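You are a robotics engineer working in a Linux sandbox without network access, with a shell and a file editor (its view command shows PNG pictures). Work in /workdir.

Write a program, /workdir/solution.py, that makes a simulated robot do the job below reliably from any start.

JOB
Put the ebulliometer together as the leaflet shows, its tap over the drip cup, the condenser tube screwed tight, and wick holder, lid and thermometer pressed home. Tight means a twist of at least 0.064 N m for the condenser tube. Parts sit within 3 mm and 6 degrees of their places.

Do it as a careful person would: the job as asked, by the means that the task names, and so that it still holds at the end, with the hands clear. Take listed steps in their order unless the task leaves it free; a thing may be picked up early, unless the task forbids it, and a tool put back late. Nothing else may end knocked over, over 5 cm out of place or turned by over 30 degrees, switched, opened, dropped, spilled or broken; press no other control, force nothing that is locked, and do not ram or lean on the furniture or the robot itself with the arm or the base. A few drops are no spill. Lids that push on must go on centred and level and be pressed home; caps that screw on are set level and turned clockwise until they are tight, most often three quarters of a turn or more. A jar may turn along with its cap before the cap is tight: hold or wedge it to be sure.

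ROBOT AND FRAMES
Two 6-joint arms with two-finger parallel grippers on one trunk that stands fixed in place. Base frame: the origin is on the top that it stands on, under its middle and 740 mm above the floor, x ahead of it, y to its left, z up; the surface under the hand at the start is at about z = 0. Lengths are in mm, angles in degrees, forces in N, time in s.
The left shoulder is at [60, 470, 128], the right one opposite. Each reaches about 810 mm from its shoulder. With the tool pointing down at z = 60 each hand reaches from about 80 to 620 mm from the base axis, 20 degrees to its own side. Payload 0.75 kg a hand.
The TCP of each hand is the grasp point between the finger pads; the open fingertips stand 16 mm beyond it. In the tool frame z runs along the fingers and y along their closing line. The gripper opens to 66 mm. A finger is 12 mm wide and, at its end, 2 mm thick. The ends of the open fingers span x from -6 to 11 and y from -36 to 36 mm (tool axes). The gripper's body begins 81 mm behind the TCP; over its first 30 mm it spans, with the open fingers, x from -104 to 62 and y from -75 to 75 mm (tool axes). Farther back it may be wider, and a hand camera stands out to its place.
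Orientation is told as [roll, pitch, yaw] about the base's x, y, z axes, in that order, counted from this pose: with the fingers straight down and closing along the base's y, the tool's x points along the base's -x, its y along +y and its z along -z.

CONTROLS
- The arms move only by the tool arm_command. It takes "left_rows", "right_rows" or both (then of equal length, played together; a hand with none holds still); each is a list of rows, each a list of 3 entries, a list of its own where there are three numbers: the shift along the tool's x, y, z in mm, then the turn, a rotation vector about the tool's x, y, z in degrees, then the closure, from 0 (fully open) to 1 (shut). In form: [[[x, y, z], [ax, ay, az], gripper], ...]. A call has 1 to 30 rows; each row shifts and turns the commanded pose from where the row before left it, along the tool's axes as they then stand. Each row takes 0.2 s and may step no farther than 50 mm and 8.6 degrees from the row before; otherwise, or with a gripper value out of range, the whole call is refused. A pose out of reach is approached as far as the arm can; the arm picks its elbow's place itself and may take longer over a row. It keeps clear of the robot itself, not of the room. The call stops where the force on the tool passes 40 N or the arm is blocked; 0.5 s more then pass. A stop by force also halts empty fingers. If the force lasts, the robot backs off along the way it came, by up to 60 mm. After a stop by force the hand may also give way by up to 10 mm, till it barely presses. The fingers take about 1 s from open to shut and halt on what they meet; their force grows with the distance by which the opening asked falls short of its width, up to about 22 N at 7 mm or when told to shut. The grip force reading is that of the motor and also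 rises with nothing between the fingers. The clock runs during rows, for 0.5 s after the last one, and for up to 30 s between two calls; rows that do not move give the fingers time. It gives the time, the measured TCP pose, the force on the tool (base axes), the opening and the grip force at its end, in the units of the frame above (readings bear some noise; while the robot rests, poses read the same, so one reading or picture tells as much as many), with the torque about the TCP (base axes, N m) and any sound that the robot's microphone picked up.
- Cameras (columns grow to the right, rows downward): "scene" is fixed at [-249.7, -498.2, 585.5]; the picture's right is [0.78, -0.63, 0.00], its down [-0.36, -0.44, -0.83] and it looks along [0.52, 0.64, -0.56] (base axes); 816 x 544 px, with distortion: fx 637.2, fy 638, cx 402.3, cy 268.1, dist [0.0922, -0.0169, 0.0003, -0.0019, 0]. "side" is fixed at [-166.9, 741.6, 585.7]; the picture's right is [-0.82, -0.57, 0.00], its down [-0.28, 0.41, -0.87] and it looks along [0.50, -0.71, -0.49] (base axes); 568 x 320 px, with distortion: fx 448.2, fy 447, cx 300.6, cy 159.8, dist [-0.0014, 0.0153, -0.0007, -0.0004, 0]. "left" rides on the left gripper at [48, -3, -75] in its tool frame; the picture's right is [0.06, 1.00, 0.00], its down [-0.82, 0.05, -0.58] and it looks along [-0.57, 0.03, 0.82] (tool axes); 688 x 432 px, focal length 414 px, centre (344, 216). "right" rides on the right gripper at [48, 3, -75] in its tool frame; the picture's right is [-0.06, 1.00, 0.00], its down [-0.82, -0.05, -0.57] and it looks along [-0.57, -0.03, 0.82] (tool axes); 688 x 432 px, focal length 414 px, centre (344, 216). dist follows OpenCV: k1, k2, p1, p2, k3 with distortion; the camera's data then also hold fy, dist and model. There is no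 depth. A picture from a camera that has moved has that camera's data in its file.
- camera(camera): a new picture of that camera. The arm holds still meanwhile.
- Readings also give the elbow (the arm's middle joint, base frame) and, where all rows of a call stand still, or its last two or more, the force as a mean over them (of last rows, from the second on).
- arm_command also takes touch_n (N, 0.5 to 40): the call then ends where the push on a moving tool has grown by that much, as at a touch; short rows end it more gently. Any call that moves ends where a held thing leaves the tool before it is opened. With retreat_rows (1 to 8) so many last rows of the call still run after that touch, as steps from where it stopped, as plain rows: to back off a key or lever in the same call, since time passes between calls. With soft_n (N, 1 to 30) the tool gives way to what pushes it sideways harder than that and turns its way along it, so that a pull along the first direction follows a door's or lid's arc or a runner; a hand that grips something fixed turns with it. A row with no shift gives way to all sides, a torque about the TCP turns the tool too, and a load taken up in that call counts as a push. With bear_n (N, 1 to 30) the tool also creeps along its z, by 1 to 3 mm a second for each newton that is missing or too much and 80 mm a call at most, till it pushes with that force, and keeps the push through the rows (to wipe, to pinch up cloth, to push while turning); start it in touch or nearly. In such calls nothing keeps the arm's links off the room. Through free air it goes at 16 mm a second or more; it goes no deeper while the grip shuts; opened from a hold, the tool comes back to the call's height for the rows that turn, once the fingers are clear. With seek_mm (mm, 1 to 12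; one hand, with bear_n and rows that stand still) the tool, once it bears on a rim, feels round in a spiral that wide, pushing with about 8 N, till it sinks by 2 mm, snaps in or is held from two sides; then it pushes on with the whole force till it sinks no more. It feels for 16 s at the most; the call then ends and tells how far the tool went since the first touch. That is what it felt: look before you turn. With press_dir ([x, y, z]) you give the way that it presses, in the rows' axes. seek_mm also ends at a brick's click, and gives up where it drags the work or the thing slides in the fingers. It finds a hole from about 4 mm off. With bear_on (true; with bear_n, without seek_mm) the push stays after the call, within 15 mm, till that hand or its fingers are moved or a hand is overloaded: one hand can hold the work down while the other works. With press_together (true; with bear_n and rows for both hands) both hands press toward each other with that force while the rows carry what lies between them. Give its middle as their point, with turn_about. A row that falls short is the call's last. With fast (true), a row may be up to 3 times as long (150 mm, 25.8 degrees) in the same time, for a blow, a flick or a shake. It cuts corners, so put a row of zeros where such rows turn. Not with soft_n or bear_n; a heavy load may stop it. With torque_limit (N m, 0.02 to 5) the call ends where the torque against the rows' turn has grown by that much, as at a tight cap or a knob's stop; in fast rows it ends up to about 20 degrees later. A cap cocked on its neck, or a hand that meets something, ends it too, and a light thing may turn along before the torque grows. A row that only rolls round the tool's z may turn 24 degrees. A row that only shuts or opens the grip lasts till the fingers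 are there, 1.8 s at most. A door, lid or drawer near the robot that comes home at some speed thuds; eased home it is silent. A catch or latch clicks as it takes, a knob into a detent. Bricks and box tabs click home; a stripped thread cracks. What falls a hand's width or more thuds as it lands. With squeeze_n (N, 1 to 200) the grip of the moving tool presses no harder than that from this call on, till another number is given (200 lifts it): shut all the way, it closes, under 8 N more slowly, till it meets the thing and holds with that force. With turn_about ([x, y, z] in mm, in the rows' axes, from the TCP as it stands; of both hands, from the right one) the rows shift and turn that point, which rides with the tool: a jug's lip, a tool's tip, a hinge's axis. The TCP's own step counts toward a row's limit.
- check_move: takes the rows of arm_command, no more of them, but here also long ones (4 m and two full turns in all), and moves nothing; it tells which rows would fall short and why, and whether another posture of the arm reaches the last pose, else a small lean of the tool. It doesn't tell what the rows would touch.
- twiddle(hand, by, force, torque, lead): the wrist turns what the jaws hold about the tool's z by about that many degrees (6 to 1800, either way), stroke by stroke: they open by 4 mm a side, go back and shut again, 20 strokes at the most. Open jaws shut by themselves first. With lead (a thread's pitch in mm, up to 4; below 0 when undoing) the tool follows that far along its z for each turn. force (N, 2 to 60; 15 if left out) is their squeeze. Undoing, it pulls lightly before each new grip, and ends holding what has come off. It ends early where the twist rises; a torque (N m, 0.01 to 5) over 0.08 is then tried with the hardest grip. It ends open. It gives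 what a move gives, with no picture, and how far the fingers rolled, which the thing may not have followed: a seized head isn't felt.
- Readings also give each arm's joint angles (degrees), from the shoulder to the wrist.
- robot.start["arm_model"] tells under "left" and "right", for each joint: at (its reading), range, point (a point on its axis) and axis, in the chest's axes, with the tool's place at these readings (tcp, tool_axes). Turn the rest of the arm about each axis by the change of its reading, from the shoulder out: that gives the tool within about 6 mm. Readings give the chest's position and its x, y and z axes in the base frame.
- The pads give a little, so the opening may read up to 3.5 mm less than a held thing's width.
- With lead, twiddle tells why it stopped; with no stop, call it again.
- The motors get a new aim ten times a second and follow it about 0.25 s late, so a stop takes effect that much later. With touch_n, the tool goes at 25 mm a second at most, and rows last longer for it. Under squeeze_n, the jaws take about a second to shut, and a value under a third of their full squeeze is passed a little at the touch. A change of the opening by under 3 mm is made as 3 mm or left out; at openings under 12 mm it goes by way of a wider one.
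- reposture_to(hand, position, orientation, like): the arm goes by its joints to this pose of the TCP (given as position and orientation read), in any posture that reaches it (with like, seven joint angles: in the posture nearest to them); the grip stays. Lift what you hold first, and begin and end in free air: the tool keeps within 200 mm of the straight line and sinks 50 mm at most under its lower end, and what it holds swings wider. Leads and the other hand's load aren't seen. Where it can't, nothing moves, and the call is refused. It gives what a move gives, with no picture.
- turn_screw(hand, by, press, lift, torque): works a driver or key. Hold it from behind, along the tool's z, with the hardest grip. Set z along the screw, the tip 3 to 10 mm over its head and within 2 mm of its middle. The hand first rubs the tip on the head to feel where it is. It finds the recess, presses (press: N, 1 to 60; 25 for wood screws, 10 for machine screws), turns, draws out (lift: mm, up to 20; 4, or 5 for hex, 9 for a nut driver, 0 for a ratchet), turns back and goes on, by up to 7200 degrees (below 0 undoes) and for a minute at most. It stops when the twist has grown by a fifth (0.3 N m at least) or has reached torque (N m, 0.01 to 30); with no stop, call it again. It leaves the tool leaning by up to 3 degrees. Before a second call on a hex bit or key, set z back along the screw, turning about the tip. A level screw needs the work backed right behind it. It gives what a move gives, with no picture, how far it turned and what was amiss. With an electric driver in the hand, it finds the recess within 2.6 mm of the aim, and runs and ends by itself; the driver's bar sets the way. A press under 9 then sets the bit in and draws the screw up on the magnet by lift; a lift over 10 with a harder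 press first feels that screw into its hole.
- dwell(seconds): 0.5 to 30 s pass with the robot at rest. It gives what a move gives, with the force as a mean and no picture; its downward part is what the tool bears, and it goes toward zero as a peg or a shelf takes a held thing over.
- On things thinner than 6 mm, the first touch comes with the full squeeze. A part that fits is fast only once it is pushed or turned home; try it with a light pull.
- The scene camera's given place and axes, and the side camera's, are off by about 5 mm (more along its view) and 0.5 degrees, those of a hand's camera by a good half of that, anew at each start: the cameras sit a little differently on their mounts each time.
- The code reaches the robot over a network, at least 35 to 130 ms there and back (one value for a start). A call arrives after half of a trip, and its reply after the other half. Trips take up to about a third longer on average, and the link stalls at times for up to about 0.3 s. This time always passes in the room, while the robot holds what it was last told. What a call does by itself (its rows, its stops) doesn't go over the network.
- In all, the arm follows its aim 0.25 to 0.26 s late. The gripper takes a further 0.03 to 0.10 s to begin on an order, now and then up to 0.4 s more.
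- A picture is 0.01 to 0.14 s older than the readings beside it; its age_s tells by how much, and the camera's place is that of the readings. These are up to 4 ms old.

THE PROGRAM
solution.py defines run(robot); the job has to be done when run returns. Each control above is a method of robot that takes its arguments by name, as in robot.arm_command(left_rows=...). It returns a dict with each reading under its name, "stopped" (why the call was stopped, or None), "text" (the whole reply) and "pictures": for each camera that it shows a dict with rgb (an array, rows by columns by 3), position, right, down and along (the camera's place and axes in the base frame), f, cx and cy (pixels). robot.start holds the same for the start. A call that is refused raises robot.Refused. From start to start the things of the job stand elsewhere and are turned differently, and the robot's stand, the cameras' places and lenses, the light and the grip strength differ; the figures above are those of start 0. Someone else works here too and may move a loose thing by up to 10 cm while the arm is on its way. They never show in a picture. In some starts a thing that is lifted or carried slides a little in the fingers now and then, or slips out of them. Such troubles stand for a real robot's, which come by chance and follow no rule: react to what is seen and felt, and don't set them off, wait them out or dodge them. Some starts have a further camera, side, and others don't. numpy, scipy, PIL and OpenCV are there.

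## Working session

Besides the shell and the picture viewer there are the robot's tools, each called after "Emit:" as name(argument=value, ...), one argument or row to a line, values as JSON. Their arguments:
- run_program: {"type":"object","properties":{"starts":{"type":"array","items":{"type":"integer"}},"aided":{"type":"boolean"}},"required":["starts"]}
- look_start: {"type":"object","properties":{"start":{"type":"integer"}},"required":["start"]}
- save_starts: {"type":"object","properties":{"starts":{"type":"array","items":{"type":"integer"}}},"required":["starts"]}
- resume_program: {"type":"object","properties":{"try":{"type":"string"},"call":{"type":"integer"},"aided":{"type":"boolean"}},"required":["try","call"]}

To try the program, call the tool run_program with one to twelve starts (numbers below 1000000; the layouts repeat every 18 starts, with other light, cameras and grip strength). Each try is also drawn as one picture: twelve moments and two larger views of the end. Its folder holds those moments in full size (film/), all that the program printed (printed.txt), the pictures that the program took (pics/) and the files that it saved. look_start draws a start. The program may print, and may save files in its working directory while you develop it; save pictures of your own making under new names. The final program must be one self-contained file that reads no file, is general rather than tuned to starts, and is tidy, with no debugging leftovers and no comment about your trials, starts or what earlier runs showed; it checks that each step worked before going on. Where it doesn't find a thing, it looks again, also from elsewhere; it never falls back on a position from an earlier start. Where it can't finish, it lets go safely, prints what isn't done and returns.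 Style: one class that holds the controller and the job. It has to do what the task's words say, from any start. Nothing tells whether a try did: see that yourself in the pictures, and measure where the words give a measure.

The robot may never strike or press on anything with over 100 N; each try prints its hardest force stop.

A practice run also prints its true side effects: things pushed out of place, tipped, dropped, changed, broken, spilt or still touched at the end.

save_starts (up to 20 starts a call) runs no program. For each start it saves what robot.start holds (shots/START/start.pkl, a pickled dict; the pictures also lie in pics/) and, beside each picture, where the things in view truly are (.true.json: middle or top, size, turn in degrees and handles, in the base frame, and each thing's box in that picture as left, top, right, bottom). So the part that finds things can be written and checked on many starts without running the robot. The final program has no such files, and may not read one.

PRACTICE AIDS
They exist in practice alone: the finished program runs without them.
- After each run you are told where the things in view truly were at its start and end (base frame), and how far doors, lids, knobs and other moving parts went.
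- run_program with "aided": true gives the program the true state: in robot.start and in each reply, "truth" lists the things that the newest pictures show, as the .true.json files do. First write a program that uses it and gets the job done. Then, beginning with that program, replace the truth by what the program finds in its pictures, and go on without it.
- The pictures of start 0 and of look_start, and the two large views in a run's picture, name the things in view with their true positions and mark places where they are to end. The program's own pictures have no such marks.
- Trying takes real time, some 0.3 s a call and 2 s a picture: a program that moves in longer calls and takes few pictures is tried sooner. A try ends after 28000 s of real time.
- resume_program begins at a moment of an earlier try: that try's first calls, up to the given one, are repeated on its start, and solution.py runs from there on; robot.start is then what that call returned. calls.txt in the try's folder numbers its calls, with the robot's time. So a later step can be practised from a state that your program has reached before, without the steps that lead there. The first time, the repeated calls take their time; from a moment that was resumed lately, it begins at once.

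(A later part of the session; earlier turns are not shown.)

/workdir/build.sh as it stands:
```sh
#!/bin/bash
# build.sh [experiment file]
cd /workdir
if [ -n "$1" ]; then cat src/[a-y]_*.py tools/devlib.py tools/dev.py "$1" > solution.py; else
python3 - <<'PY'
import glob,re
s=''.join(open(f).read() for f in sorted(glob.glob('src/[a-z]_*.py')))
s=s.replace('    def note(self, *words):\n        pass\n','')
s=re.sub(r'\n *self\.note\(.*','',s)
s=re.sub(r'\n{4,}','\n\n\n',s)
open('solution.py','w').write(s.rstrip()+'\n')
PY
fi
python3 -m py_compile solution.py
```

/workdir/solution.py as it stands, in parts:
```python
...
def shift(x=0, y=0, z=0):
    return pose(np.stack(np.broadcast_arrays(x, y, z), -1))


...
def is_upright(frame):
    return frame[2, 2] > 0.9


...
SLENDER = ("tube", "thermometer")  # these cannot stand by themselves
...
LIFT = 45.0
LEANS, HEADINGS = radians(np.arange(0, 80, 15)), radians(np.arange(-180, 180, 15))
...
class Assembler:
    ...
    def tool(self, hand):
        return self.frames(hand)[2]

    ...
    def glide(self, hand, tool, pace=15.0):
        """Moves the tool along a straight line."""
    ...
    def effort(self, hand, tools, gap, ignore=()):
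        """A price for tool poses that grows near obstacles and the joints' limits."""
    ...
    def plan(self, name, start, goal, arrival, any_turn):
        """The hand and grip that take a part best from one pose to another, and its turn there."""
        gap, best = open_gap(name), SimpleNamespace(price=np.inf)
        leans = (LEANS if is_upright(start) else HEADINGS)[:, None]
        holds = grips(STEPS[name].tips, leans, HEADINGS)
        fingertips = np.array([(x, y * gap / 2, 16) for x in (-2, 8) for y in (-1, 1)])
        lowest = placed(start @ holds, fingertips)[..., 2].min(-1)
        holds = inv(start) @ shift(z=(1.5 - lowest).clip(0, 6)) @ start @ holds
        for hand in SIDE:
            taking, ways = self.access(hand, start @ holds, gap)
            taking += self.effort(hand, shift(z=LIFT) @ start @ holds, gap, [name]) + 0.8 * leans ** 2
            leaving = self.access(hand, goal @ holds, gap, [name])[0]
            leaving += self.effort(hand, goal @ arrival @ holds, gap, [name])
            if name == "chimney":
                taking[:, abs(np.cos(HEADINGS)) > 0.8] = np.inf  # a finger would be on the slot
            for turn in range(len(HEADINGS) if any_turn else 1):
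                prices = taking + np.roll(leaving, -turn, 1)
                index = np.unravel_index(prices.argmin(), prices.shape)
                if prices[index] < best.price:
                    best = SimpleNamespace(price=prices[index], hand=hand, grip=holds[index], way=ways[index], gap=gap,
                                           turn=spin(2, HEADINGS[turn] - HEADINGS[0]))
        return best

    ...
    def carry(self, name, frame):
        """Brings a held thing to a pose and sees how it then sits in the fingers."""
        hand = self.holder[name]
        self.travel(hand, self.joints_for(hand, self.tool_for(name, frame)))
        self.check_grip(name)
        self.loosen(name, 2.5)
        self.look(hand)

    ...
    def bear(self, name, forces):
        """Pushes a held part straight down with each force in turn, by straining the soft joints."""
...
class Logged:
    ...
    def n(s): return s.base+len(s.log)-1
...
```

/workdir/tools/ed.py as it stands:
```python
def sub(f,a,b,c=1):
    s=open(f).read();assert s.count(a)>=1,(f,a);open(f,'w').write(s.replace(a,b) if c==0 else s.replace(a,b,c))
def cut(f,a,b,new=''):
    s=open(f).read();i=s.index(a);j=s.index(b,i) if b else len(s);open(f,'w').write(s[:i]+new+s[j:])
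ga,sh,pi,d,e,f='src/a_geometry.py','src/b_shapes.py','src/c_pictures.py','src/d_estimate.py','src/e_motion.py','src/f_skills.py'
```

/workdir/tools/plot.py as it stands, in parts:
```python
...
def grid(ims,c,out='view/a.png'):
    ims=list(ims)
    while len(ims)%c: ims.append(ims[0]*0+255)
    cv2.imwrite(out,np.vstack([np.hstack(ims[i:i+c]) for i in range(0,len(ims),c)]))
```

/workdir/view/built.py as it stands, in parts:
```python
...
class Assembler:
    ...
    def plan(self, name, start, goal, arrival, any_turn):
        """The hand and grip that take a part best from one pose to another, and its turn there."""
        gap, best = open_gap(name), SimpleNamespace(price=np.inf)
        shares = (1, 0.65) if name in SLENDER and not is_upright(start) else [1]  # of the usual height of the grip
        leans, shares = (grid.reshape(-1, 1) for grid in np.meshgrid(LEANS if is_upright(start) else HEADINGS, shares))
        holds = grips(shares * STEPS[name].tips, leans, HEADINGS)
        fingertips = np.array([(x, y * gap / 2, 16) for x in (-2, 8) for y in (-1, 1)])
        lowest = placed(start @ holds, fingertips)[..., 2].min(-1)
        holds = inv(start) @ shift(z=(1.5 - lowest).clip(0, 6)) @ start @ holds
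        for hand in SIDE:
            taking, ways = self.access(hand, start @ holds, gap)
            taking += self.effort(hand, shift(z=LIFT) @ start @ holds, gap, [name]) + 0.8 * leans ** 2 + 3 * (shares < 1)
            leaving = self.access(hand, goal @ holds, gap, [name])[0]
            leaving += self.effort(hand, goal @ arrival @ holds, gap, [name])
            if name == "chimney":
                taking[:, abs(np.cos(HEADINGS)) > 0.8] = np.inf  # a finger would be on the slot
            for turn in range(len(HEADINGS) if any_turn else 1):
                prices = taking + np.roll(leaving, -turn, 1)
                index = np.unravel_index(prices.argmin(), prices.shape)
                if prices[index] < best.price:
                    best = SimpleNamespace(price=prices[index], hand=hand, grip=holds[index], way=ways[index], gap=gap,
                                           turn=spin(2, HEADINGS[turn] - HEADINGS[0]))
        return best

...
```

```bash
cd /workdir && python3 - <<'EOF'
exec(open('tools/ed.py').read())
sub(f,'''        hand = self.holder[name]
        self.bear(name, [2, 0])
''','''        """Takes the strain out of the arm, sets the thing down again if that has raised it, and lets go."""
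        hand = self.holder[name]
        resting_tool = self.tool(hand)
        self.bear(name, [2, 0])
        if (self.tool(hand) - resting_tool)[2, 3] > 3:
            self.glide(hand, shift(z=1) @ resting_tool, pace=4)
''')
EOF
./build.sh && awk 'length>120{print FILENAME": "FNR}' solution.py; wc solution.py; python3 -m pyflakes solution.py 2>&1 | head; grep -n "note\|debug\|start [0-9]" solution.py | head; sed -n '/# ------------------------------------------------------------ taking and leaving/,/# ------------------------------------------------------------ screwing/p' solution.py
```

```text
solution.py: 1354
 1818 11236 94232 solution.py
python3.13: No module named pyflakes
    # ------------------------------------------------------------ taking and leaving

    def reach(self, name, plan):
        """Brings the open fingers round a thing, looking at it on the way."""
        hand = plan.hand
        self.park(OTHER[hand])
        self.travel(hand, self.joints_for(hand, self.where(name) @ plan.grip @ pose(plan.way)))
        self.unsettle([name], spread(1.5, 0.2))
        self.confirm(name, plan)
        self.closure[hand] = 1 - plan.gap / OPEN
        for share in (0.6, 0.35, 0.15):
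            tool = self.where(name) @ plan.grip @ pose(share * plan.way)
            self.step_to(hand, self.joints_for(hand, tool), pace=15, rest=0)
        self.settle(hand, self.where(name) @ plan.grip, PAD[:3, 3], 1.5, 1.5, 3)
        self.confirm(name, plan)
        self.settle(hand, self.where(name) @ plan.grip, PAD[:3, 3], 1.1, 1.1, 4)

    def confirm(self, name, plan):
        fit = self.look(plan.hand)[name]
        if not fit or fit.support < GOOD_SUPPORT:
            self.lost |= {name, "rack"} if name in RACKED and name not in self.origin else {name}
            self.blind.append(self.where(name) @ plan.grip)
            raise RuntimeError(f"the {name} does not show where it was")

    def holds(self, name):
        return abs(self.gap(self.holder[name]) - STEPS[name].width + 1.2) < 4

    def check_grip(self, name):
        if not self.holds(name):
            raise RuntimeError(f"the fingers do not hold the {name}")

    def clasp(self, name, plan):
        self.hand_over(name, plan.hand)
        self.set_gap(plan.hand, 0, squeeze_n=STEPS[name].squeeze)
        self.poses[name] = shift(y=-(self.poses[name] @ plan.grip @ PAD)[1, 3]) @ self.poses[name]
        self.loosen(name, 0.5)
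        self.check_grip(name)

    def take(self, name, plan):
        self.reach(name, plan)
        self.origin[name], self.grip = self.where(name), plan.grip
        self.clasp(name, plan)
        self.glide(plan.hand, shift(z=LIFT) @ self.tool(plan.hand), pace=8)
        self.check_grip(name)

    def loosen(self, name, slide):
        """Allows for a slide of a held thing along the pads."""
        doubt = np.diag(np.r_[1, 0.4, 1, radians([0.6, 1.5, 0.6])] * slide) ** 2
        self.unsettle([name], doubt, inv(self.poses[name]) @ PAD)

    def carry(self, name, frame):
        """Brings a held thing to a pose and sees how it then sits in the fingers."""
        hand = self.holder[name]
        self.travel(hand, self.joints_for(hand, self.tool_for(name, frame)))
        self.check_grip(name)
        self.loosen(name, 2.5)
        self.look(hand)

    def release(self, name):
        """Takes the strain out of the arm, sets the thing down again if that has raised it, and lets go."""
        hand = self.holder[name]
        resting_tool = self.tool(hand)
        self.bear(name, [2, 0])
        if (self.tool(hand) - resting_tool)[2, 3] > 3:
            self.glide(hand, shift(z=1) @ resting_tool, pace=4)
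        self.hand_over(name, None)
        self.set_gap(hand, open_gap(name))
        self.back_off(hand)
        self.unsettle([name], spread(1.2, 1.5, 1.5, 0 if SHAPES[name].round else 2))

    def back_off(self, hand):
        """Draws the loose fingers away, by the way that has most room, and opens them."""
        paths = [self.tool(hand) @ pose([way / 2, way]) for way in WAYS_OUT]
        paths = [path for path in paths if joint_margin(self.joints_for(hand, path[-1])) > -0.05]
        if paths:
            self.glide(hand, min(paths, key=lambda path: self.effort(hand, path, self.gap(hand)).sum())[-1], pace=10)
        self.set_gap(hand, OPEN)

    def put_down(self, name, frame):
        self.carry(name, shift(z=LIFT) @ frame)
        self.glide(self.holder[name], self.tool_for(name, shift(z=25) @ frame))
        self.feed(name, frame, 20 if name in RACKED and is_upright(frame) else 4)
        self.release(name)

    def put_back(self, name):
        """Sets a held part down where it was taken. Where the hand cannot make up for its slide in the
        fingers, it is left to right itself."""
        hand, frame = self.holder[name], self.origin[name]
        self.park(OTHER[hand])
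        if self.effort(hand, self.tool_for(name, frame)[None], self.gap(hand), [name])[0] == np.inf:
            frame = frame @ self.grip @ self.poses[name]
            self.lost.add(name)
        self.put_down(name, frame)

    # ------------------------------------------------------------ fitting

    def tool_for(self, name, frame):
        """The tool pose at which a held thing has this pose."""
        return frame @ inv(self.poses[name])

    def feed(self, name, seat, entry):
        """Lowers a held part along the axis of a seat, in small steps, till it rests on something.
        Above the entry it is steered; below, the fit guides it."""
        hand, up = self.holder[name], seat[:3, 2] if is_upright(seat) else Z

        def rise():
            return up @ (self.where(name) - seat)[:3, 3]

        behind, height = 0.0, rise()
        while height > -6 and behind < 12:
            stride = 3.0 if height > entry - 5 else np.clip(height - 8, 3, 12)
            aim = pose(-stride * up) @ (self.where(name) if height < entry - 4 else pose(height * up) @ seat)
            self.step_to(hand, self.joints_for(hand, self.tool_for(name, aim)), pace=15, rest=0)
            self.check_grip(name)
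            sunk = height - rise()
            behind, height = max(behind + stride - sunk, 0), height - sunk
            if behind > 3.2 and sunk < 1 and height < entry + 3:
                self.bear(name, [8])
                sunk = height - rise()
                behind, height = 0.0, height - sunk
                if sunk < 1.5:
                    return

    def tool_slopes(self, hand):
        """How the tool shifts and turns, in the base's axes, with each joint."""
        tools = link_frames(hand, self.joints(hand) + np.vstack([np.zeros(6), 1e-5 * np.eye(6)]))[2]
        return np.c_[tools[1:, :3, 3] - tools[0, :3, 3], untwist(tools[1:] @ inv(tools[0]))[:, 3:]] / 1e-5

    def bear(self, name, forces):
        """Pushes a held part straight down with each force in turn, by straining the soft joints."""
        hand = self.holder[name]
        start = self.tool(hand)
        for force in forces:
            tool, joints = self.tool(hand), self.joints(hand)
            wanted = force * np.r_[Z, np.cross((self.where(name) - tool)[:3, 3], Z)]
            felt = np.r_[self.reading[hand + "_contact_force"], 1000 * np.array(self.reading[hand + "_ft_torque"])]
            level = self.joints_for(hand, shift(z=tool[2, 3] - start[2, 3]) @ start)
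            strain = self.tool_slopes(hand) @ (felt - wanted) / JOINT_STIFFNESS
            self.play(hand, np.linspace(joints, level + strain, 3), rest=1)
            self.lead[hand] = np.zeros(6)

    def press(self, name, hardest):
        """Pushes harder and harder till the part snaps home. Where the hand sinks against a firm push
        without a snap, it is the fingers that slide along the part."""
        height = self.misfit(name)[2]
        for force in range(12, hardest + 1, 4):
            if self.misfit(name)[2] < -3 or self.snapped and force > STEPS[name].press:
                break
            self.bear(name, [force])
        if not self.snapped:
            firm = self.reading[self.holder[name] + "_contact_force"][2] > 10
            self.bear(name, [6])
            if firm:
                self.poses[name] = self.poses[name] @ shift(z=height - self.misfit(name)[2])
            self.allow_jump(name)

    def keep_in_sight(self, name, enough, least):
        """Goes no further with a held part whose offset from its seat cannot be seen."""
        if not self.inspect(self.watcher, name, enough, least):
            fit = self.look(self.watcher)["foot"]
            if fit and fit.support < GOOD_SUPPORT:
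                self.lost.add("foot")
            raise RuntimeError(f"the {name} or its seat does not show")

    def has_sunk(self, name, height):
        """Whether a held part has snapped in, or is seen to be down to this height over its seat."""
        if self.snapped:
            return True
        self.loosen(name, 1)
        self.look(self.watcher)
        sure = self.inspect(self.watcher, name, 2, least=0)
        return sure and self.misfit(name)[2] < height

    def insert(self, name):
        """Lowers a held part into its seat while the other hand watches; tries anew where it sticks."""
        hand, rule, turn = self.holder[name], STEPS[name], self.turn
        self.carry(name, self.seat(name) @ rule.arrival @ turn)
        self.unsettle(self.built, spread(1.5, 0, 0, 0.7))
        self.keep_in_sight(name, 1.3, least=1)
        for aside in NUDGES:
            self.glide(hand, self.tool_for(name, self.seat(name) @ shift(z=rule.entry + 11) @ turn), pace=10)
            self.loosen(name, 0.4)
            self.look(self.watcher)
            if not self.inspect(self.watcher, name, 0.58):
                self.keep_in_sight(name, 1, least=1)
            self.snapped = False
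            self.feed(name, self.seat(name) @ shift(*aside) @ turn, rule.entry)
            self.jostle(0.7)
            sunk = self.has_sunk(name, rule.entry - 2.5 if rule.press else rule.rest)
            if sunk and rule.press:
                self.press(name, 28)
                sunk = self.has_sunk(name, rule.rest)
            if sunk:
                return
            self.bear(name, [0])
            self.glide(hand, shift(z=rule.entry + 11 - self.misfit(name)[2]) @ self.tool(hand), pace=8)
            self.check_grip(name)
            self.loosen(name, 1.5)
            self.jostle()
        raise RuntimeError(f"the {name} does not go in")

    def is_seated(self, name, home=False):
        """Whether a part stands in its seat. Till it is pressed or screwed home, it may stand high."""
        misfit, rule = self.misfit(name), STEPS[name]
        height, lean = (2, 5) if home else (rule.rest, 15 if rule.press else 5)
        return (norm(misfit[:2]) < 3.2 and -2 < misfit[2] < height
                and norm(misfit[3:5]) < radians(lean) and abs(misfit[5]) < radians(9))

    def check_seat(self, name, home):
        self.look(self.watcher)
        seen = self.snapped or self.inspect(self.watcher, name, 0.8, least=0) and self.is_seated(name, home)
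        if not seen:
            self.lost.add(name)
            raise RuntimeError(f"the {name} does not show in its seat")

    def press_anew(self, name):
        """Takes a fresh grip on a part that stands in its seat without having snapped in, and presses harder."""
        self.check_seat(name, home=False)
        plan = self.plan_hold(name, all_grips(name), open_gap(name))
        self.watcher = OTHER[plan.hand]
        self.reach(name, plan)
        self.look_at(self.watcher, name, [])
        self.clasp(name, plan)
        upright = self.seat(name) @ twist(-self.misfit(name) * [1, 1, 0, 1, 1, 0]) @ inv(self.seat(name))
        self.glide(plan.hand, upright @ self.tool(plan.hand))
        self.press(name, 36)
        self.release(name)

    def pick_up(self, name):
        """Takes a part with a grip that suits its seat too; where there is none, by way of a stopover."""
        plan = self.plan_fitting(name, self.where(name))
        if plan.price > 20:
            price, spot, first = self.plan_stopover(name)
            if price < plan.price:
                self.take(name, first)
                self.put_down(name, spot @ first.turn)
                plan = self.plan_fitting(name, self.where(name))
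        if plan.price == np.inf:
            self.lost.add(name)
            raise RuntimeError(f"no hand can take the {name} to its seat")
        self.turn, self.watcher = plan.turn, OTHER[plan.hand]
        self.take(name, plan)

    def fit_part(self, name):
        """Puts a part in its seat, unless an earlier attempt has done so, and makes sure of it."""
        rule, self.subject = STEPS[name], name
        self.prepare()
        if not self.snapped and (name in self.holder or not self.is_seated(name)):
            if name not in self.holder:
                self.pick_up(name)
            self.insert(name)
            self.release(name)
            self.jostle()
        if rule.press and not self.snapped:
            self.press_anew(name)
        if self.snapped:
            self.assume(name, self.seat(name), spread(0.4, 0.2, 0.5, 0), rule.base)
        self.check_seat(name, home=bool(rule.press))
        self.built.append(name)
        self.snapped = False

    # ------------------------------------------------------------ screwing
```

```bash
cd /workdir && sed -n 1354p solution.py && python3 - <<'EOF'
exec(open('tools/ed.py').read())
sub(f,'''        shares = (1, 0.65) if name in SLENDER and not is_upright(start) else [1]  # of the usual height of the grip
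        leans, shares = (grid.reshape(-1, 1) for grid in np.meshgrid(LEANS if is_upright(start) else HEADINGS, shares))
''','''        leans = LEANS if is_upright(start) else HEADINGS
        shares = (1, 0.65) if name in SLENDER and not is_upright(start) else [1]  # of the usual height of the grip
        leans, shares = (grid.reshape(-1, 1) for grid in np.meshgrid(leans, shares))
''')
sub(f,'''            taking += self.effort(hand, shift(z=LIFT) @ start @ holds, gap, [name]) + 0.8 * leans ** 2 + 3 * (shares < 1)
''','''            taking += self.effort(hand, shift(z=LIFT) @ start @ holds, gap, [name])
            taking += 0.8 * leans ** 2 + 3 * (shares < 1)
''')
EOF
./build.sh && awk 'length>120{print FILENAME": "FNR}' solution.py; python3 - <<'EOF'
import ast,re
s=open('/workdir/solution.py').read();t=ast.parse(s)
names=[n.name for n in ast.walk(t) if isinstance(n,ast.FunctionDef)]+[x.id for n in t.body if isinstance(n,ast.Assign) for tg in n.targets for x in ast.walk(tg) if isinstance(x,ast.Name)]
print('unused:',[n for n in names if len(re.findall(r'\b'+n+r'\b',s))<2])
import builtins,symtable
g=set(dir(builtins));m={};exec(s,m);g|=set(m)
def walk(st):
    for sym in st.get_symbols():
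        if sym.is_global() and sym.is_referenced() and sym.get_name() not in g: print('undefined',sym.get_name(),st.get_name())
    for c in st.get_children(): walk(c)
walk(symtable.symtable(s,'s','exec'))
meths={n for n in dir(m['Assembler'])}|set(re.findall(r'self\.(\w+)(?:, self\.\w+)* = ',s))|set(re.findall(r', self\.(\w+) = ',s))
print('attrs:',set(re.findall(r'self\.(\w+)',s))-meths)
EOF
cp -r src view/src_ctx8; cp solution.py view/solution_033.py
```

```text
            taking += self.effort(hand, shift(z=LIFT) @ start @ holds, gap, [name]) + 0.8 * leans ** 2 + 3 * (shares < 1)
unused: ['run', '__init__']
undefined hand top
undefined side top
undefined z top
undefined radius top
undefined row top
undefined x top
undefined y top
undefined foot top
undefined name top
undefined tilts top
undefined tilt top
undefined roll top
undefined tops top
undefined top top
undefined rest top
undefined index top
attrs: set()
```

Emit:
run_program(
  starts=[200,201,202,203,204,205,206,207,208,209,210,211],
)

```text
start 200: the program ran to its end; ended at 889 s after 563 calls; force stops 0; side effects: none; picture: runs/033_start200/film.png
truly, at the start (base frame, mm): ebulliometer foot middle [268.0, 20.0, 13.0], turned 107.0 degrees; spirit lamp middle [69.0, 301.0, 17.0], turned 177.0 degrees; slotted chimney middle [422.0, 172.0, 38.0], turned -158.0 degrees; copper boiler middle [287.0, 284.0, 47.0], turned 26.0 degrees; cooling jacket middle [360.0, -239.0, 31.0], turned 179.0 degrees; drip cup middle [54.0, 71.0, 19.0], turned -73.0 degrees; wick holder middle [269.0, -177.0, 38.0], turned -80.0 degrees; condenser tube middle [280.0, -241.0, 74.0], turned -80.0 degrees; jacket lid middle [59.0, -190.0, 7.0], turned -15.0 degrees; thermometer middle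 [292.0, -305.0, 105.0], turned -80.0 degrees; thermometer holder middle [280.0, -241.0, 17.0], turned -80.0 degrees; ebulliometer leaflet middle [584.0, -80.0, 133.0], turned -91.0 degrees
truly, at the end (base frame, mm): ebulliometer foot middle [268.0, 20.0, 13.0], turned 107.0 degrees; spirit lamp middle [250.0, 12.0, 32.0], turned 8.0 degrees; slotted chimney middle [248.0, 15.0, 53.0], turned 108.0 degrees; copper boiler middle [266.0, 21.0, 119.0], turned 109.0 degrees; cooling jacket middle [254.0, 2.0, 204.0], turned -69.0 degrees; drip cup middle [310.0, 32.0, 34.0], turned -32.0 degrees; wick holder middle [250.0, 12.0, 53.0], turned -27.0 degrees; condenser tube middle [254.0, 3.0, 199.0], turned 64.0 degrees; jacket lid middle [254.0, 2.0, 234.0], turned -129.0 degrees; thermometer middle [244.0, 33.0, 236.0], turned 49.0 degrees; thermometer holder middle [280.0, -243.0, 17.0], turned -80.0 degrees
Trying again: the jacket does not show where it was.
The ebulliometer is assembled.

start 201: the program ran to its end; ended at 981 s after 628 calls; force stops 0; side effects: none; picture: runs/033_start201/film.png
truly, at the start (base frame, mm): ebulliometer foot middle [86.0, -221.0, 13.0], turned 31.0 degrees; spirit lamp middle [399.0, 134.0, 17.0], turned 35.0 degrees; slotted chimney middle [267.0, 260.0, 38.0], turned -65.0 degrees; copper boiler middle [284.0, 170.0, 47.0], turned 87.0 degrees; cooling jacket middle [398.0, -199.0, 31.0], turned 82.0 degrees; drip cup middle [39.0, 80.0, 19.0], turned 114.0 degrees; wick holder middle [289.0, -172.0, 38.0], turned -94.0 degrees; condenser tube middle [285.0, -237.0, 74.0], turned -94.0 degrees; jacket lid middle [199.0, -60.0, 7.0], turned 53.0 degrees; thermometer middle [281.0, -302.0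, 105.0], turned -94.0 degrees; thermometer holder middle [285.0, -237.0, 17.0], turned -94.0 degrees; ebulliometer leaflet middle [551.0, 31.0, 133.0], turned -92.0 degrees
truly, at the end (base frame, mm): ebulliometer foot middle [86.0, -220.0, 13.0], turned 31.0 degrees; spirit lamp middle [74.0, -202.0, 32.0], turned -2.0 degrees; slotted chimney middle [76.0, -202.0, 53.0], turned 29.0 degrees; copper boiler middle [85.0, -216.0, 119.0], turned 30.0 degrees; cooling jacket middle [65.0, -207.0, 204.0], turned -89.0 degrees; drip cup middle [106.0, -256.0, 34.0], turned -177.0 degrees; wick holder middle [74.0, -202.0, 53.0], turned 121.0 degrees; condenser tube middle [65.0, -208.0, 199.0], turned 89.0 degrees; jacket lid middle [65.0, -207.0, 234.0], turned 86.0 degrees; thermometer middle [92.0, -191.0, 236.0], turned -61.0 degrees; thermometer holder middle [285.0, -240.0, 17.0], turned -94.0 degrees
Trying again: the cup does not show in its seat.
The ebulliometer is assembled.

start 202: the program ran to its end; ended at 957 s after 619 calls; force stops 0; side effects: none; picture: runs/033_start202/film.png
truly, at the start (base frame, mm): ebulliometer foot middle [298.0, 221.0, 13.0], turned -21.0 degrees; spirit lamp middle [286.0, 70.0, 17.0], turned -8.0 degrees; slotted chimney middle [107.0, 147.0, 38.0], turned 40.0 degrees; copper boiler middle [305.0, 504.0, 47.0], turned 62.0 degrees; cooling jacket middle [48.0, 229.0, 31.0], turned -158.0 degrees; drip cup middle [323.0, 589.0, 19.0], turned -8.0 degrees; wick holder middle [305.0, -87.0, 38.0], turned -80.0 degrees; condenser tube middle [317.0, -151.0, 74.0], turned -80.0 degrees; jacket lid middle [494.0, -184.0, 7.0], turned -27.0 degrees; thermometer middle [328.0, -215.0, 105.0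], turned -80.0 degrees; thermometer holder middle [317.0, -151.0, 17.0], turned -80.0 degrees; ebulliometer leaflet middle [532.0, 300.0, 133.0], turned -88.0 degrees
truly, at the end (base frame, mm): ebulliometer foot middle [298.0, 221.0, 13.0], turned -21.0 degrees; spirit lamp middle [305.0, 240.0, 32.0], turned -29.0 degrees; slotted chimney middle [306.0, 239.0, 53.0], turned -21.0 degrees; copper boiler middle [300.0, 224.0, 119.0], turned -22.0 degrees; cooling jacket middle [294.0, 244.0, 204.0], turned -38.0 degrees; drip cup middle [284.0, 181.0, 34.0], turned 117.0 degrees; wick holder middle [305.0, 240.0, 53.0], turned -108.0 degrees; condenser tube middle [294.0, 244.0, 199.0], turned -127.0 degrees; jacket lid middle [294.0, 244.0, 234.0], turned 119.0 degrees; thermometer middle [324.0, 232.0, 236.0], turned -113.0 degrees; ebulliometer leaflet middle [532.0, 300.0, 133.0], turned -88.0 degrees
The ebulliometer is assembled.

start 203: the program ran to its end; ended at 1010 s after 603 calls; force stops 0; side effects: none; picture: runs/033_start203/film.png
truly, at the start (base frame, mm): ebulliometer foot middle [201.0, 195.0, 13.0], turned -144.0 degrees; spirit lamp middle [162.0, -1.0, 17.0], turned -122.0 degrees; slotted chimney middle [382.0, 187.0, 38.0], turned -94.0 degrees; copper boiler middle [366.0, 303.0, 47.0], turned -90.0 degrees; cooling jacket middle [386.0, 43.0, 31.0], turned 161.0 degrees; drip cup middle [279.0, 340.0, 19.0], turned 14.0 degrees; wick holder middle [355.0, -49.0, 38.0], turned -108.0 degrees; condenser tube middle [335.0, -110.0, 74.0], turned -108.0 degrees; jacket lid middle [159.0, -236.0, 7.0], turned 103.0 degrees; thermometer middle [315.0, -172.0, 105.0], turned -108.0 degrees; thermometer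 holder middle [335.0, -110.0, 17.0], turned -108.0 degrees; ebulliometer leaflet middle [598.0, 204.0, 133.0], turned -92.0 degrees
truly, at the end (base frame, mm): ebulliometer foot middle [201.0, 195.0, 13.0], turned -144.0 degrees; spirit lamp middle [211.0, 178.0, 32.0], turned 50.0 degrees; slotted chimney middle [212.0, 177.0, 53.0], turned -146.0 degrees; copper boiler middle [202.0, 191.0, 119.0], turned -144.0 degrees; cooling jacket middle [224.0, 184.0, 204.0], turned -130.0 degrees; drip cup middle [177.0, 228.0, 34.0], turned 8.0 degrees; wick holder middle [211.0, 178.0, 53.0], turned -158.0 degrees; condenser tube middle [223.0, 185.0, 199.0], turned -129.0 degrees; jacket lid middle [224.0, 184.0, 234.0], turned 79.0 degrees; thermometer middle [197.0, 166.0, 236.0], turned -158.0 degrees
Trying again: the fingers do not hold the lamp.
Trying again: the fingers do not hold the chimney.
The ebulliometer is assembled.

start 204: the program ran to its end; ended at 960 s after 599 calls; force stops 0; side effects: none; picture: runs/033_start204/film.png
truly, at the start (base frame, mm): ebulliometer foot middle [295.0, 37.0, 13.0], turned -137.0 degrees; spirit lamp middle [423.0, 199.0, 17.0], turned 101.0 degrees; slotted chimney middle [246.0, 241.0, 38.0], turned -15.0 degrees; copper boiler middle [255.0, 372.0, 47.0], turned 102.0 degrees; cooling jacket middle [81.0, -23.0, 31.0], turned -88.0 degrees; drip cup middle [136.0, 275.0, 19.0], turned -112.0 degrees; wick holder middle [280.0, -117.0, 38.0], turned -104.0 degrees; condenser tube middle [264.0, -180.0, 74.0], turned -104.0 degrees; jacket lid middle [461.0, -220.0, 7.0], turned 84.0 degrees; thermometer middle [248.0, -243.0, 105.0], turned -104.0 degrees; thermometer holder middle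 [264.0, -180.0, 17.0], turned -104.0 degrees; ebulliometer leaflet middle [619.0, 125.0, 133.0], turned -82.0 degrees
truly, at the end (base frame, mm): ebulliometer foot middle [295.0, 37.0, 13.0], turned -137.0 degrees; spirit lamp middle [310.0, 22.0, 32.0], turned 155.0 degrees; slotted chimney middle [309.0, 22.0, 53.0], turned -139.0 degrees; copper boiler middle [297.0, 36.0, 119.0], turned -137.0 degrees; cooling jacket middle [319.0, 32.0, 204.0], turned -147.0 degrees; drip cup middle [267.0, 66.0, 34.0], turned -166.0 degrees; condenser tube middle [318.0, 32.0, 199.0], turned 27.0 degrees; jacket lid middle [319.0, 32.0, 234.0], turned 77.0 degrees; thermometer middle [294.0, 12.0, 236.0], turned 163.0 degrees
Trying again: the fingers do not hold the chimney.
The ebulliometer is assembled.

start 205: the program ran to its end; ended at 883 s after 576 calls; force stops 0; side effects: none; picture: runs/033_start205/film.png
truly, at the start (base frame, mm): ebulliometer foot middle [291.0, -119.0, 13.0], turned 55.0 degrees; spirit lamp middle [258.0, 271.0, 17.0], turned 46.0 degrees; slotted chimney middle [111.0, 23.0, 38.0], turned 50.0 degrees; copper boiler middle [274.0, 51.0, 47.0], turned 5.0 degrees; cooling jacket middle [97.0, -179.0, 31.0], turned 28.0 degrees; drip cup middle [354.0, 120.0, 19.0], turned -27.0 degrees; wick holder middle [390.0, -298.0, 38.0], turned -86.0 degrees; condenser tube middle [394.0, -363.0, 74.0], turned -86.0 degrees; jacket lid middle [73.0, -106.0, 7.0], turned 126.0 degrees; thermometer middle [399.0, -428.0, 105.0], turned -86.0 degrees; ebulliometer leaflet middle [583.0, -83.0, 133.0], turned -80.0 degrees; thermometer holder middle [394.0, -363.0, 17.0], turned -86.0 degrees
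truly, at the end (base frame, mm): ebulliometer foot middle [291.0, -119.0, 13.0], turned 55.0 degrees; spirit lamp middle [274.0, -107.0, 32.0], turned -85.0 degrees; slotted chimney middle [275.0, -107.0, 53.0], turned 54.0 degrees; copper boiler middle [290.0, -117.0, 119.0], turned 55.0 degrees; cooling jacket middle [268.0, -118.0, 204.0], turned -102.0 degrees; drip cup middle [325.0, -142.0, 34.0], turned 26.0 degrees; condenser tube middle [268.0, -118.0, 199.0], turned 85.0 degrees; jacket lid middle [268.0, -118.0, 234.0], turned 1.0 degrees; thermometer middle [287.0, -92.0, 236.0], turned 69.0 degrees; thermometer holder middle [393.0, -364.0, 17.0], turned -85.0 degrees
The ebulliometer is assembled.

start 206: the program ran to its end; ended at 912 s after 579 calls; force stops 0; side effects: none; picture: runs/033_start206/film.png
truly, at the start (base frame, mm): ebulliometer foot middle [208.0, -5.0, 13.0], turned -133.0 degrees; spirit lamp middle [394.0, 98.0, 17.0], turned 54.0 degrees; slotted chimney middle [83.0, 255.0, 38.0], turned -33.0 degrees; copper boiler middle [372.0, 250.0, 47.0], turned -84.0 degrees; cooling jacket middle [38.0, -261.0, 31.0], turned 50.0 degrees; drip cup middle [230.0, 344.0, 19.0], turned -46.0 degrees; wick holder middle [357.0, -116.0, 38.0], turned -71.0 degrees; condenser tube middle [379.0, -177.0, 74.0], turned -71.0 degrees; jacket lid middle [261.0, -240.0, 7.0], turned 69.0 degrees; thermometer middle [400.0, -239.0, 105.0], turned -71.0 degrees; ebulliometer leaflet middle [572.0, 0.0, 133.0], turned -83.0 degrees; thermometer holder middle [379.0, -177.0, 17.0], turned -71.0 degrees
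truly, at the end (base frame, mm): ebulliometer foot middle [208.0, -5.0, 13.0], turned -133.0 degrees; spirit lamp middle [224.0, -18.0, 32.0], turned 24.0 degrees; slotted chimney middle [222.0, -19.0, 53.0], turned -132.0 degrees; copper boiler middle [210.0, -7.0, 119.0], turned -132.0 degrees; cooling jacket middle [230.0, -8.0, 204.0], turned -67.0 degrees; drip cup middle [178.0, 23.0, 34.0], turned -136.0 degrees; wick holder middle [224.0, -18.0, 53.0], turned 64.0 degrees; condenser tube middle [231.0, -9.0, 199.0], turned 64.0 degrees; jacket lid middle [230.0, -8.0, 234.0], turned 164.0 degrees; thermometer middle [209.0, -33.0, 236.0], turned 63.0 degrees
Trying again: the lamp does not show where it was.
The ebulliometer is assembled.

start 207: the program ran to its end; ended at 935 s after 616 calls; force stops 0; side effects: none; picture: runs/033_start207/film.png
truly, at the start (base frame, mm): ebulliometer foot middle [203.0, -34.0, 13.0], turned 110.0 degrees; spirit lamp middle [54.0, -184.0, 17.0], turned -1.0 degrees; slotted chimney middle [256.0, 244.0, 38.0], turned -171.0 degrees; copper boiler middle [377.0, 271.0, 47.0], turned 18.0 degrees; cooling jacket middle [214.0, -244.0, 31.0], turned 128.0 degrees; drip cup middle [165.0, 331.0, 19.0], turned 82.0 degrees; wick holder middle [416.0, -60.0, 38.0], turned -108.0 degrees; condenser tube middle [396.0, -122.0, 74.0], turned -108.0 degrees; jacket lid middle [118.0, 105.0, 7.0], turned 73.0 degrees; thermometer middle [376.0, -184.0, 105.0], turned -108.0 degrees; thermometer holder middle [396.0, -122.0, 17.0], turned -108.0 degrees; ebulliometer leaflet middle [572.0, -83.0, 133.0], turned -87.0 degrees
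truly, at the end (base frame, mm): ebulliometer foot middle [203.0, -34.0, 13.0], turned 110.0 degrees; spirit lamp middle [184.0, -39.0, 32.0], turned -62.0 degrees; slotted chimney middle [184.0, -40.0, 53.0], turned 107.0 degrees; copper boiler middle [200.0, -33.0, 119.0], turned 111.0 degrees; cooling jacket middle [189.0, -51.0, 204.0], turned 79.0 degrees; drip cup middle [242.0, -19.0, 34.0], turned -93.0 degrees; wick holder middle [184.0, -39.0, 53.0], turned -176.0 degrees; condenser tube middle [189.0, -51.0, 199.0], turned 35.0 degrees; jacket lid middle [189.0, -51.0, 234.0], turned 171.0 degrees; thermometer middle [178.0, -22.0, 236.0], turned -100.0 degrees
Trying again: the lid does not show where it was.
The ebulliometer is assembled.

start 208: the program ran to its end; ended at 843 s after 555 calls; force stops 0; side effects: none; picture: runs/033_start208/film.png
truly, at the start (base frame, mm): ebulliometer foot middle [209.0, -12.0, 13.0], turned -78.0 degrees; spirit lamp middle [139.0, -153.0, 17.0], turned -45.0 degrees; slotted chimney middle [206.0, 252.0, 38.0], turned -92.0 degrees; copper boiler middle [360.0, 270.0, 47.0], turned 107.0 degrees; cooling jacket middle [296.0, -210.0, 31.0], turned -161.0 degrees; drip cup middle [397.0, 169.0, 19.0], turned -96.0 degrees; wick holder middle [405.0, -125.0, 38.0], turned -101.0 degrees; condenser tube middle [393.0, -188.0, 74.0], turned -101.0 degrees; jacket lid middle [346.0, -35.0, 7.0], turned -87.0 degrees; thermometer middle [381.0, -252.0, 105.0], turned -101.0 degrees; ebulliometer leaflet middle [565.0, 62.0, 133.0], turned -94.0 degrees; thermometer holder middle [393.0, -188.0, 17.0], turned -101.0 degrees
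truly, at the end (base frame, mm): ebulliometer foot middle [209.0, -12.0, 13.0], turned -78.0 degrees; spirit lamp middle [229.0, -6.0, 32.0], turned -113.0 degrees; slotted chimney middle [229.0, -8.0, 53.0], turned -78.0 degrees; copper boiler middle [212.0, -12.0, 119.0], turned -78.0 degrees; cooling jacket middle [226.0, 4.0, 204.0], turned -52.0 degrees; drip cup middle [168.0, -21.0, 34.0], turned 159.0 degrees; condenser tube middle [226.0, 5.0, 199.0], turned 43.0 degrees; jacket lid middle [226.0, 4.0, 234.0], turned -49.0 degrees; thermometer middle [232.0, -26.0, 236.0], turned 38.0 degrees
The ebulliometer is assembled.

start 209: the program ran to its end; ended at 898 s after 575 calls; force stops 0; side effects: none; picture: runs/033_start209/film.png
truly, at the start (base frame, mm): ebulliometer foot middle [345.0, 61.0, 13.0], turned -177.0 degrees; spirit lamp middle [426.0, 327.0, 17.0], turned 154.0 degrees; slotted chimney middle [187.0, 166.0, 38.0], turned -133.0 degrees; copper boiler middle [349.0, 279.0, 47.0], turned -172.0 degrees; cooling jacket middle [199.0, -37.0, 31.0], turned 147.0 degrees; drip cup middle [257.0, 287.0, 19.0], turned -86.0 degrees; wick holder middle [447.0, -102.0, 38.0], turned -108.0 degrees; condenser tube middle [427.0, -164.0, 74.0], turned -108.0 degrees; jacket lid middle [128.0, -145.0, 7.0], turned -25.0 degrees; thermometer middle [407.0, -226.0, 105.0], turned -108.0 degrees; ebulliometer leaflet middle [626.0, 197.0, 133.0], turned -82.0 degrees; thermometer holder middle [427.0, -164.0, 17.0], turned -108.0 degrees
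truly, at the end (base frame, mm): ebulliometer foot middle [345.0, 61.0, 13.0], turned -177.0 degrees; spirit lamp middle [346.0, 40.0, 32.0], turned -127.0 degrees; slotted chimney middle [345.0, 41.0, 53.0], turned 180.0 degrees; copper boiler middle [345.0, 59.0, 119.0], turned -177.0 degrees; cooling jacket middle [360.0, 42.0, 204.0], turned 114.0 degrees; drip cup middle [344.0, 102.0, 34.0], turned 123.0 degrees; wick holder middle [346.0, 40.0, 53.0], turned -44.0 degrees; condenser tube middle [359.0, 43.0, 199.0], turned -66.0 degrees; jacket lid middle [360.0, 42.0, 234.0], turned -133.0 degrees; thermometer middle [328.0, 41.0, 236.0], turned -66.0 degrees
The ebulliometer is assembled.

start 210: the program ran to its end; ended at 901 s after 559 calls; force stops 0; side effects: none; picture: runs/033_start210/film.png
truly, at the start (base frame, mm): ebulliometer foot middle [200.0, -97.0, 13.0], turned 67.0 degrees; spirit lamp middle [416.0, -88.0, 17.0], turned 21.0 degrees; slotted chimney middle [468.0, 84.0, 38.0], turned -94.0 degrees; copper boiler middle [381.0, 231.0, 47.0], turned -132.0 degrees; cooling jacket middle [332.0, 59.0, 31.0], turned -29.0 degrees; drip cup middle [268.0, 110.0, 19.0], turned 2.0 degrees; wick holder middle [280.0, -265.0, 38.0], turned -70.0 degrees; condenser tube middle [302.0, -327.0, 74.0], turned -70.0 degrees; jacket lid middle [462.0, -179.0, 7.0], turned 124.0 degrees; thermometer middle [324.0, -388.0, 105.0], turned -70.0 degrees; thermometer holder middle [302.0, -327.0, 17.0], turned -70.0 degrees; ebulliometer leaflet middle [634.0, -69.0, 133.0], turned -85.0 degrees
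truly, at the end (base frame, mm): ebulliometer foot middle [200.0, -97.0, 13.0], turned 67.0 degrees; spirit lamp middle [182.0, -88.0, 32.0], turned -30.0 degrees; slotted chimney middle [183.0, -89.0, 53.0], turned 63.0 degrees; copper boiler middle [198.0, -96.0, 119.0], turned 66.0 degrees; cooling jacket middle [178.0, -102.0, 204.0], turned -35.0 degrees; drip cup middle [239.0, -115.0, 34.0], turned -60.0 degrees; wick holder middle [182.0, -88.0, 53.0], turned 109.0 degrees; condenser tube middle [178.0, -101.0, 199.0], turned 95.0 degrees; jacket lid middle [178.0, -102.0, 234.0], turned -123.0 degrees; thermometer middle [191.0, -73.0, 236.0], turned 97.0 degrees; thermometer holder middle [302.0, -328.0, 17.0], turned -70.0 degrees
The ebulliometer is assembled.

start 211: the program ran to its end; ended at 839 s after 570 calls; force stops 0; side effects: none; picture: runs/033_start211/film.png
truly, at the start (base frame, mm): ebulliometer foot middle [181.0, -122.0, 13.0], turned 73.0 degrees; spirit lamp middle [163.0, 40.0, 17.0], turned -149.0 degrees; slotted chimney middle [214.0, 261.0, 38.0], turned 157.0 degrees; copper boiler middle [374.0, 17.0, 47.0], turned -165.0 degrees; cooling jacket middle [227.0, -448.0, 31.0], turned 134.0 degrees; drip cup middle [458.0, 177.0, 19.0], turned 153.0 degrees; wick holder middle [384.0, -194.0, 38.0], turned -106.0 degrees; condenser tube middle [366.0, -257.0, 74.0], turned -106.0 degrees; jacket lid middle [288.0, 6.0, 7.0], turned -109.0 degrees; thermometer middle [348.0, -319.0, 105.0], turned -106.0 degrees; thermometer holder middle [366.0, -257.0, 17.0], turned -106.0 degrees; ebulliometer leaflet middle [632.0, -149.0, 133.0], turned -100.0 degrees
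truly, at the end (base frame, mm): ebulliometer foot middle [181.0, -122.0, 13.0], turned 73.0 degrees; spirit lamp middle [161.0, -117.0, 32.0], turned -61.0 degrees; slotted chimney middle [162.0, -115.0, 53.0], turned 73.0 degrees; copper boiler middle [179.0, -121.0, 119.0], turned 73.0 degrees; cooling jacket middle [160.0, -128.0, 204.0], turned 72.0 degrees; drip cup middle [222.0, -135.0, 34.0], turned 72.0 degrees; wick holder middle [161.0, -117.0, 53.0], turned 89.0 degrees; condenser tube middle [159.0, -128.0, 199.0], turned 58.0 degrees; jacket lid middle [160.0, -128.0, 234.0], turned -120.0 degrees; thermometer middle [169.0, -98.0, 236.0], turned -77.0 degrees; thermometer holder middle [366.0, -257.0, 17.0], turned -106.0 degrees
The ebulliometer is assembled.
```

```bash
cd /workdir && cat tools/sheet2.py | head -20; ls runs/033_start201/pics | wc -l; grep -v " view " runs/022_start69/notes.txt | grep " cup " | cut -c1-150 | head -30; echo; grep -v " view " runs/032_start129/notes.txt | grep " cup " | cut -c1-150 | sed -n 3,9p
```

```text
# sheet2.py run t0 t1 : contact sheet of the pictures of an unaided run between two times
import sys,glob,cv2,numpy as np
d=sys.argv[1];t0,t1=map(float,sys.argv[2:4])
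cams=[(int(l.split()[0]),float(l.split()[1])) for l in open(d+'/calls.txt') if 'camera' in l]
P=sorted(glob.glob(d+'/pics/*.png'));P=[p for p in P if not p.split('/')[-1].startswith('000')]
print(len(cams),len(P))
sel=[(c,t,p) for (c,t),p in zip(cams[::-1],P[::-1]) if t0<=t<=t1][::-1]
ims=[]
for c,t,p in sel:
    im=cv2.imread(p);im=cv2.resize(im,(516,324),interpolation=cv2.INTER_AREA);cv2.putText(im,'%d %.0fs %s'%(c,t,p.split('/')[-1]),(4,16),0,0.55,(0,0,255),2);ims.append(im)
while len(ims)%3: ims.append(ims[0]*0)
cv2.imwrite('view/sheet.png',np.vstack([np.hstack(ims[i:i+3]) for i in range(0,len(ims),3)]))
328
#0 survey foot 7 rack 6 leaf 7 boil 6 chim 6 cup 6 jack 7 lamp 6 lid 6 tube 6 ther 6 wick 7
#100 290s plan cup right lean -45 price 4.8 way [  0.   0. -55.]
#104 298s TROUBLE  the cup does not show where it was
#117 336s refind cup w[ 48.9 367.8 -14.6] a[-0.1 -0.1  0. ] sd 1.39 T[ 50.  366.  -14.7] tilt 0 yaw 61 1.36
#117 337s plan cup left lean -45 price 8.4 way [  0.   0. -55.]
#133 363s arrived cup w[-0.4 -3.5 45.3] a[1.  1.3 0. ] sd 0.91 T[ 0.  -4.  45.3] tilt 0 yaw -19 F[-5.4 11.  -0.8] gap 30.6
#143 385s hover cup w[-0.1  1.1 12.6] a[-0.3 -0.   0. ] sd 0.58 T[ 0.   1.  12.3] tilt 1 yaw -18 F[ 2.1 -5.7 -2.6] gap 30.6
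#144 386s feed cup w[ 2.2 -2.2 16. ] a[-0.5 -0.6  0. ] sd 0.58 x 6.5  F[-6.6 14.  -0.3] gap 30.6
#145 387s feed cup w[-0.5 -1.4 12.9] a[-0.   0.1  0. ] sd 0.58 x 6.3  F[  6.  -12.7  -1.8] gap 30.6
#146 388s feed cup w[-1.6 -0.  14.5] a[-0.4  0.1  0. ] sd 0.58 x 10.9  F[  7.6 -18.4  -2.1] gap 30.6
#147 389s feed cup w[ 0.1 -1.2 21.1] a[-0.5 -0.4  0. ] sd 0.58 x 20.5  F[-7.8 14.8 -0.5] gap 30.6
#148 390s fed cup w[ 0.3 -1.  21.2] a[-0.5 -0.7  0. ] sd 1.09 T[ 0.  -1.  20.3] tilt 1 yaw -19 F[-7.8 14.8 -0.5] gap 30.6
#149 392s bear cup w[-1.   3.7 13.7] a[ 0.8 -0.1  0. ] sd 1.08 x 0.0  F[ 0.6 -1.2  1.7] gap 30.6
#162 421s hover cup w[-1.4 -0.2 13.9] a[0.6 0.4 0. ] sd 0.61 T[-1.   0.  13.3] tilt 0 yaw -18 F[-0.1  0.2  0.5] gap 30.6
#163 422s feed cup w[-1.  -0.3  8.3] a[0.4 0.1 0. ] sd 0.61 x 0.0  F[  8.3 -15.3  -2. ] gap 30.6
#164 423s feed cup w[ 0.6 -0.1  5.6] a[-0.1  0.2  0. ] sd 0.61 x 0.3  F[  6.2 -12.3  -1.7] gap 30.6
#165 424s feed cup w[0.4 1.3 0.7] a[ 0.1 -0.2  0. ] sd 0.61 x 0.0  F[  7.6 -15.5  -1.9] gap 30.6
#166 425s feed cup w[0.6 0.6 0.4] a[-0.3 -0.4  0. ] sd 0.61 x 2.7  F[  7.7 -15.    1.6] gap 30.6
#167 426s feed cup w[1.2 0.2 0.5] a[-0.4 -0.6  0. ] sd 0.61 x 5.8  F[  7.  -12.    3.2] gap 30.6
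#168 427s bear cup w[1.4 0.2 0.8] a[-0.5 -0.5  0. ] sd 0.61 x 8.0  F[-0.2 -1.8  1.9] gap 30.6
#169 429s fed cup w[1.  0.1 0.8] a[-0.5  0.3  0. ] sd 1.02 T[1.  1.  0.3] tilt 0 yaw -18 F[-0.2 -1.8  1.9] gap 30.6
#170 430s bear cup w[ 1.2 -0.4  0.5] a[-0.7  0.1  0. ] sd 1.02 x 2.0  F[ 3.1 -4.8  1.7] gap 30.6
#171 431s bear cup w[ 2.2 -1.3  5.7] a[-0.8  0.2  0. ] sd 1.02 x 0.0  F[-3.6  6.4  1. ] gap 30.6
#178 442s released cup w[ 0.  -0.4  0.5] a[-0.2 -0.5  0. ] sd 0.72 T[0.  0.  0.3] tilt 0 yaw -15

#158 485s arrived cup w[ 1.2  2.1 43.8] a[ 0.5 -0.5  0. ] sd 0.98 T[ 0.4  2.  43.3] tilt 1 yaw 142 F[-1.1 10.4  0.3] gap 31.2
#168 503s hover cup w[ 0.7 -2.7 20.7] a[-0.3 -0.1  0. ] sd 0.58 T[-0.6 -3.  19.3] tilt 1 yaw 141 F[0.  1.5 1. ] gap 31.2
#169 504s feed cup w[-1.  2.  6.] a[ 0.5 -0.   0. ] sd 0.57 x 0.0  F[  1.9 -19.9  -1.9] gap 31.2
#170 504s feed cup w[1.2 0.8 8.4] a[-0.   0.1  0. ] sd 0.57 x 5.4  F[-1.1  7.7  0.1] gap 31.2
#171 505s bear cup w[-0.5  3.6  0.8] a[ 0.9 -0.3  0. ] sd 0.57 x 8.0  F[ 0.4 -4.2  5.9] gap 31.0
#172 506s feed cup w[-1.   4.9 -7.4] a[ 1.4 -0.5  0. ] sd 0.57 x 0.0  F[-1.5 10.7  4.9] gap 30.8
#173 508s fed cup w[-1.6  5.8 -4.2] a[ 0.6 -0.1  0. ] sd 1.19 T[-1.6  1.   0.3] tilt 0 yaw 136 F[-1.5 10.7  4.9] gap 30.8
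```

```bash
cd /workdir && cmp solution.py view/solution_033.py && echo same && wc -l solution.py && python3 -c "import ast;ast.parse(open('solution.py').read());print('parses')" && ls runs | tail -15
```

```text
same
1820 solution.py
parses
032_start131
032_start132
032_start133
033_start200
033_start201
033_start202
033_start203
033_start204
033_start205
033_start206
033_start207
033_start208
033_start209
033_start210
033_start211
```

```bash
cd /workdir && for d in runs/033_*; do echo "== $d"; cat $d/printed.txt | head -20; done
```

```text
== runs/033_start200
Trying again: the jacket does not show where it was.
The ebulliometer is assembled.
== runs/033_start201
Trying again: the cup does not show in its seat.
The ebulliometer is assembled.
== runs/033_start202
The ebulliometer is assembled.
== runs/033_start203
Trying again: the fingers do not hold the lamp.
Trying again: the fingers do not hold the chimney.
The ebulliometer is assembled.
== runs/033_start204
Trying again: the fingers do not hold the chimney.
The ebulliometer is assembled.
== runs/033_start205
The ebulliometer is assembled.
== runs/033_start206
Trying again: the lamp does not show where it was.
The ebulliometer is assembled.
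== runs/033_start207
Trying again: the lid does not show where it was.
The ebulliometer is assembled.
== runs/033_start208
The ebulliometer is assembled.
== runs/033_start209
The ebulliometer is assembled.
== runs/033_start210
The ebulliometer is assembled.
== runs/033_start211
The ebulliometer is assembled.
```

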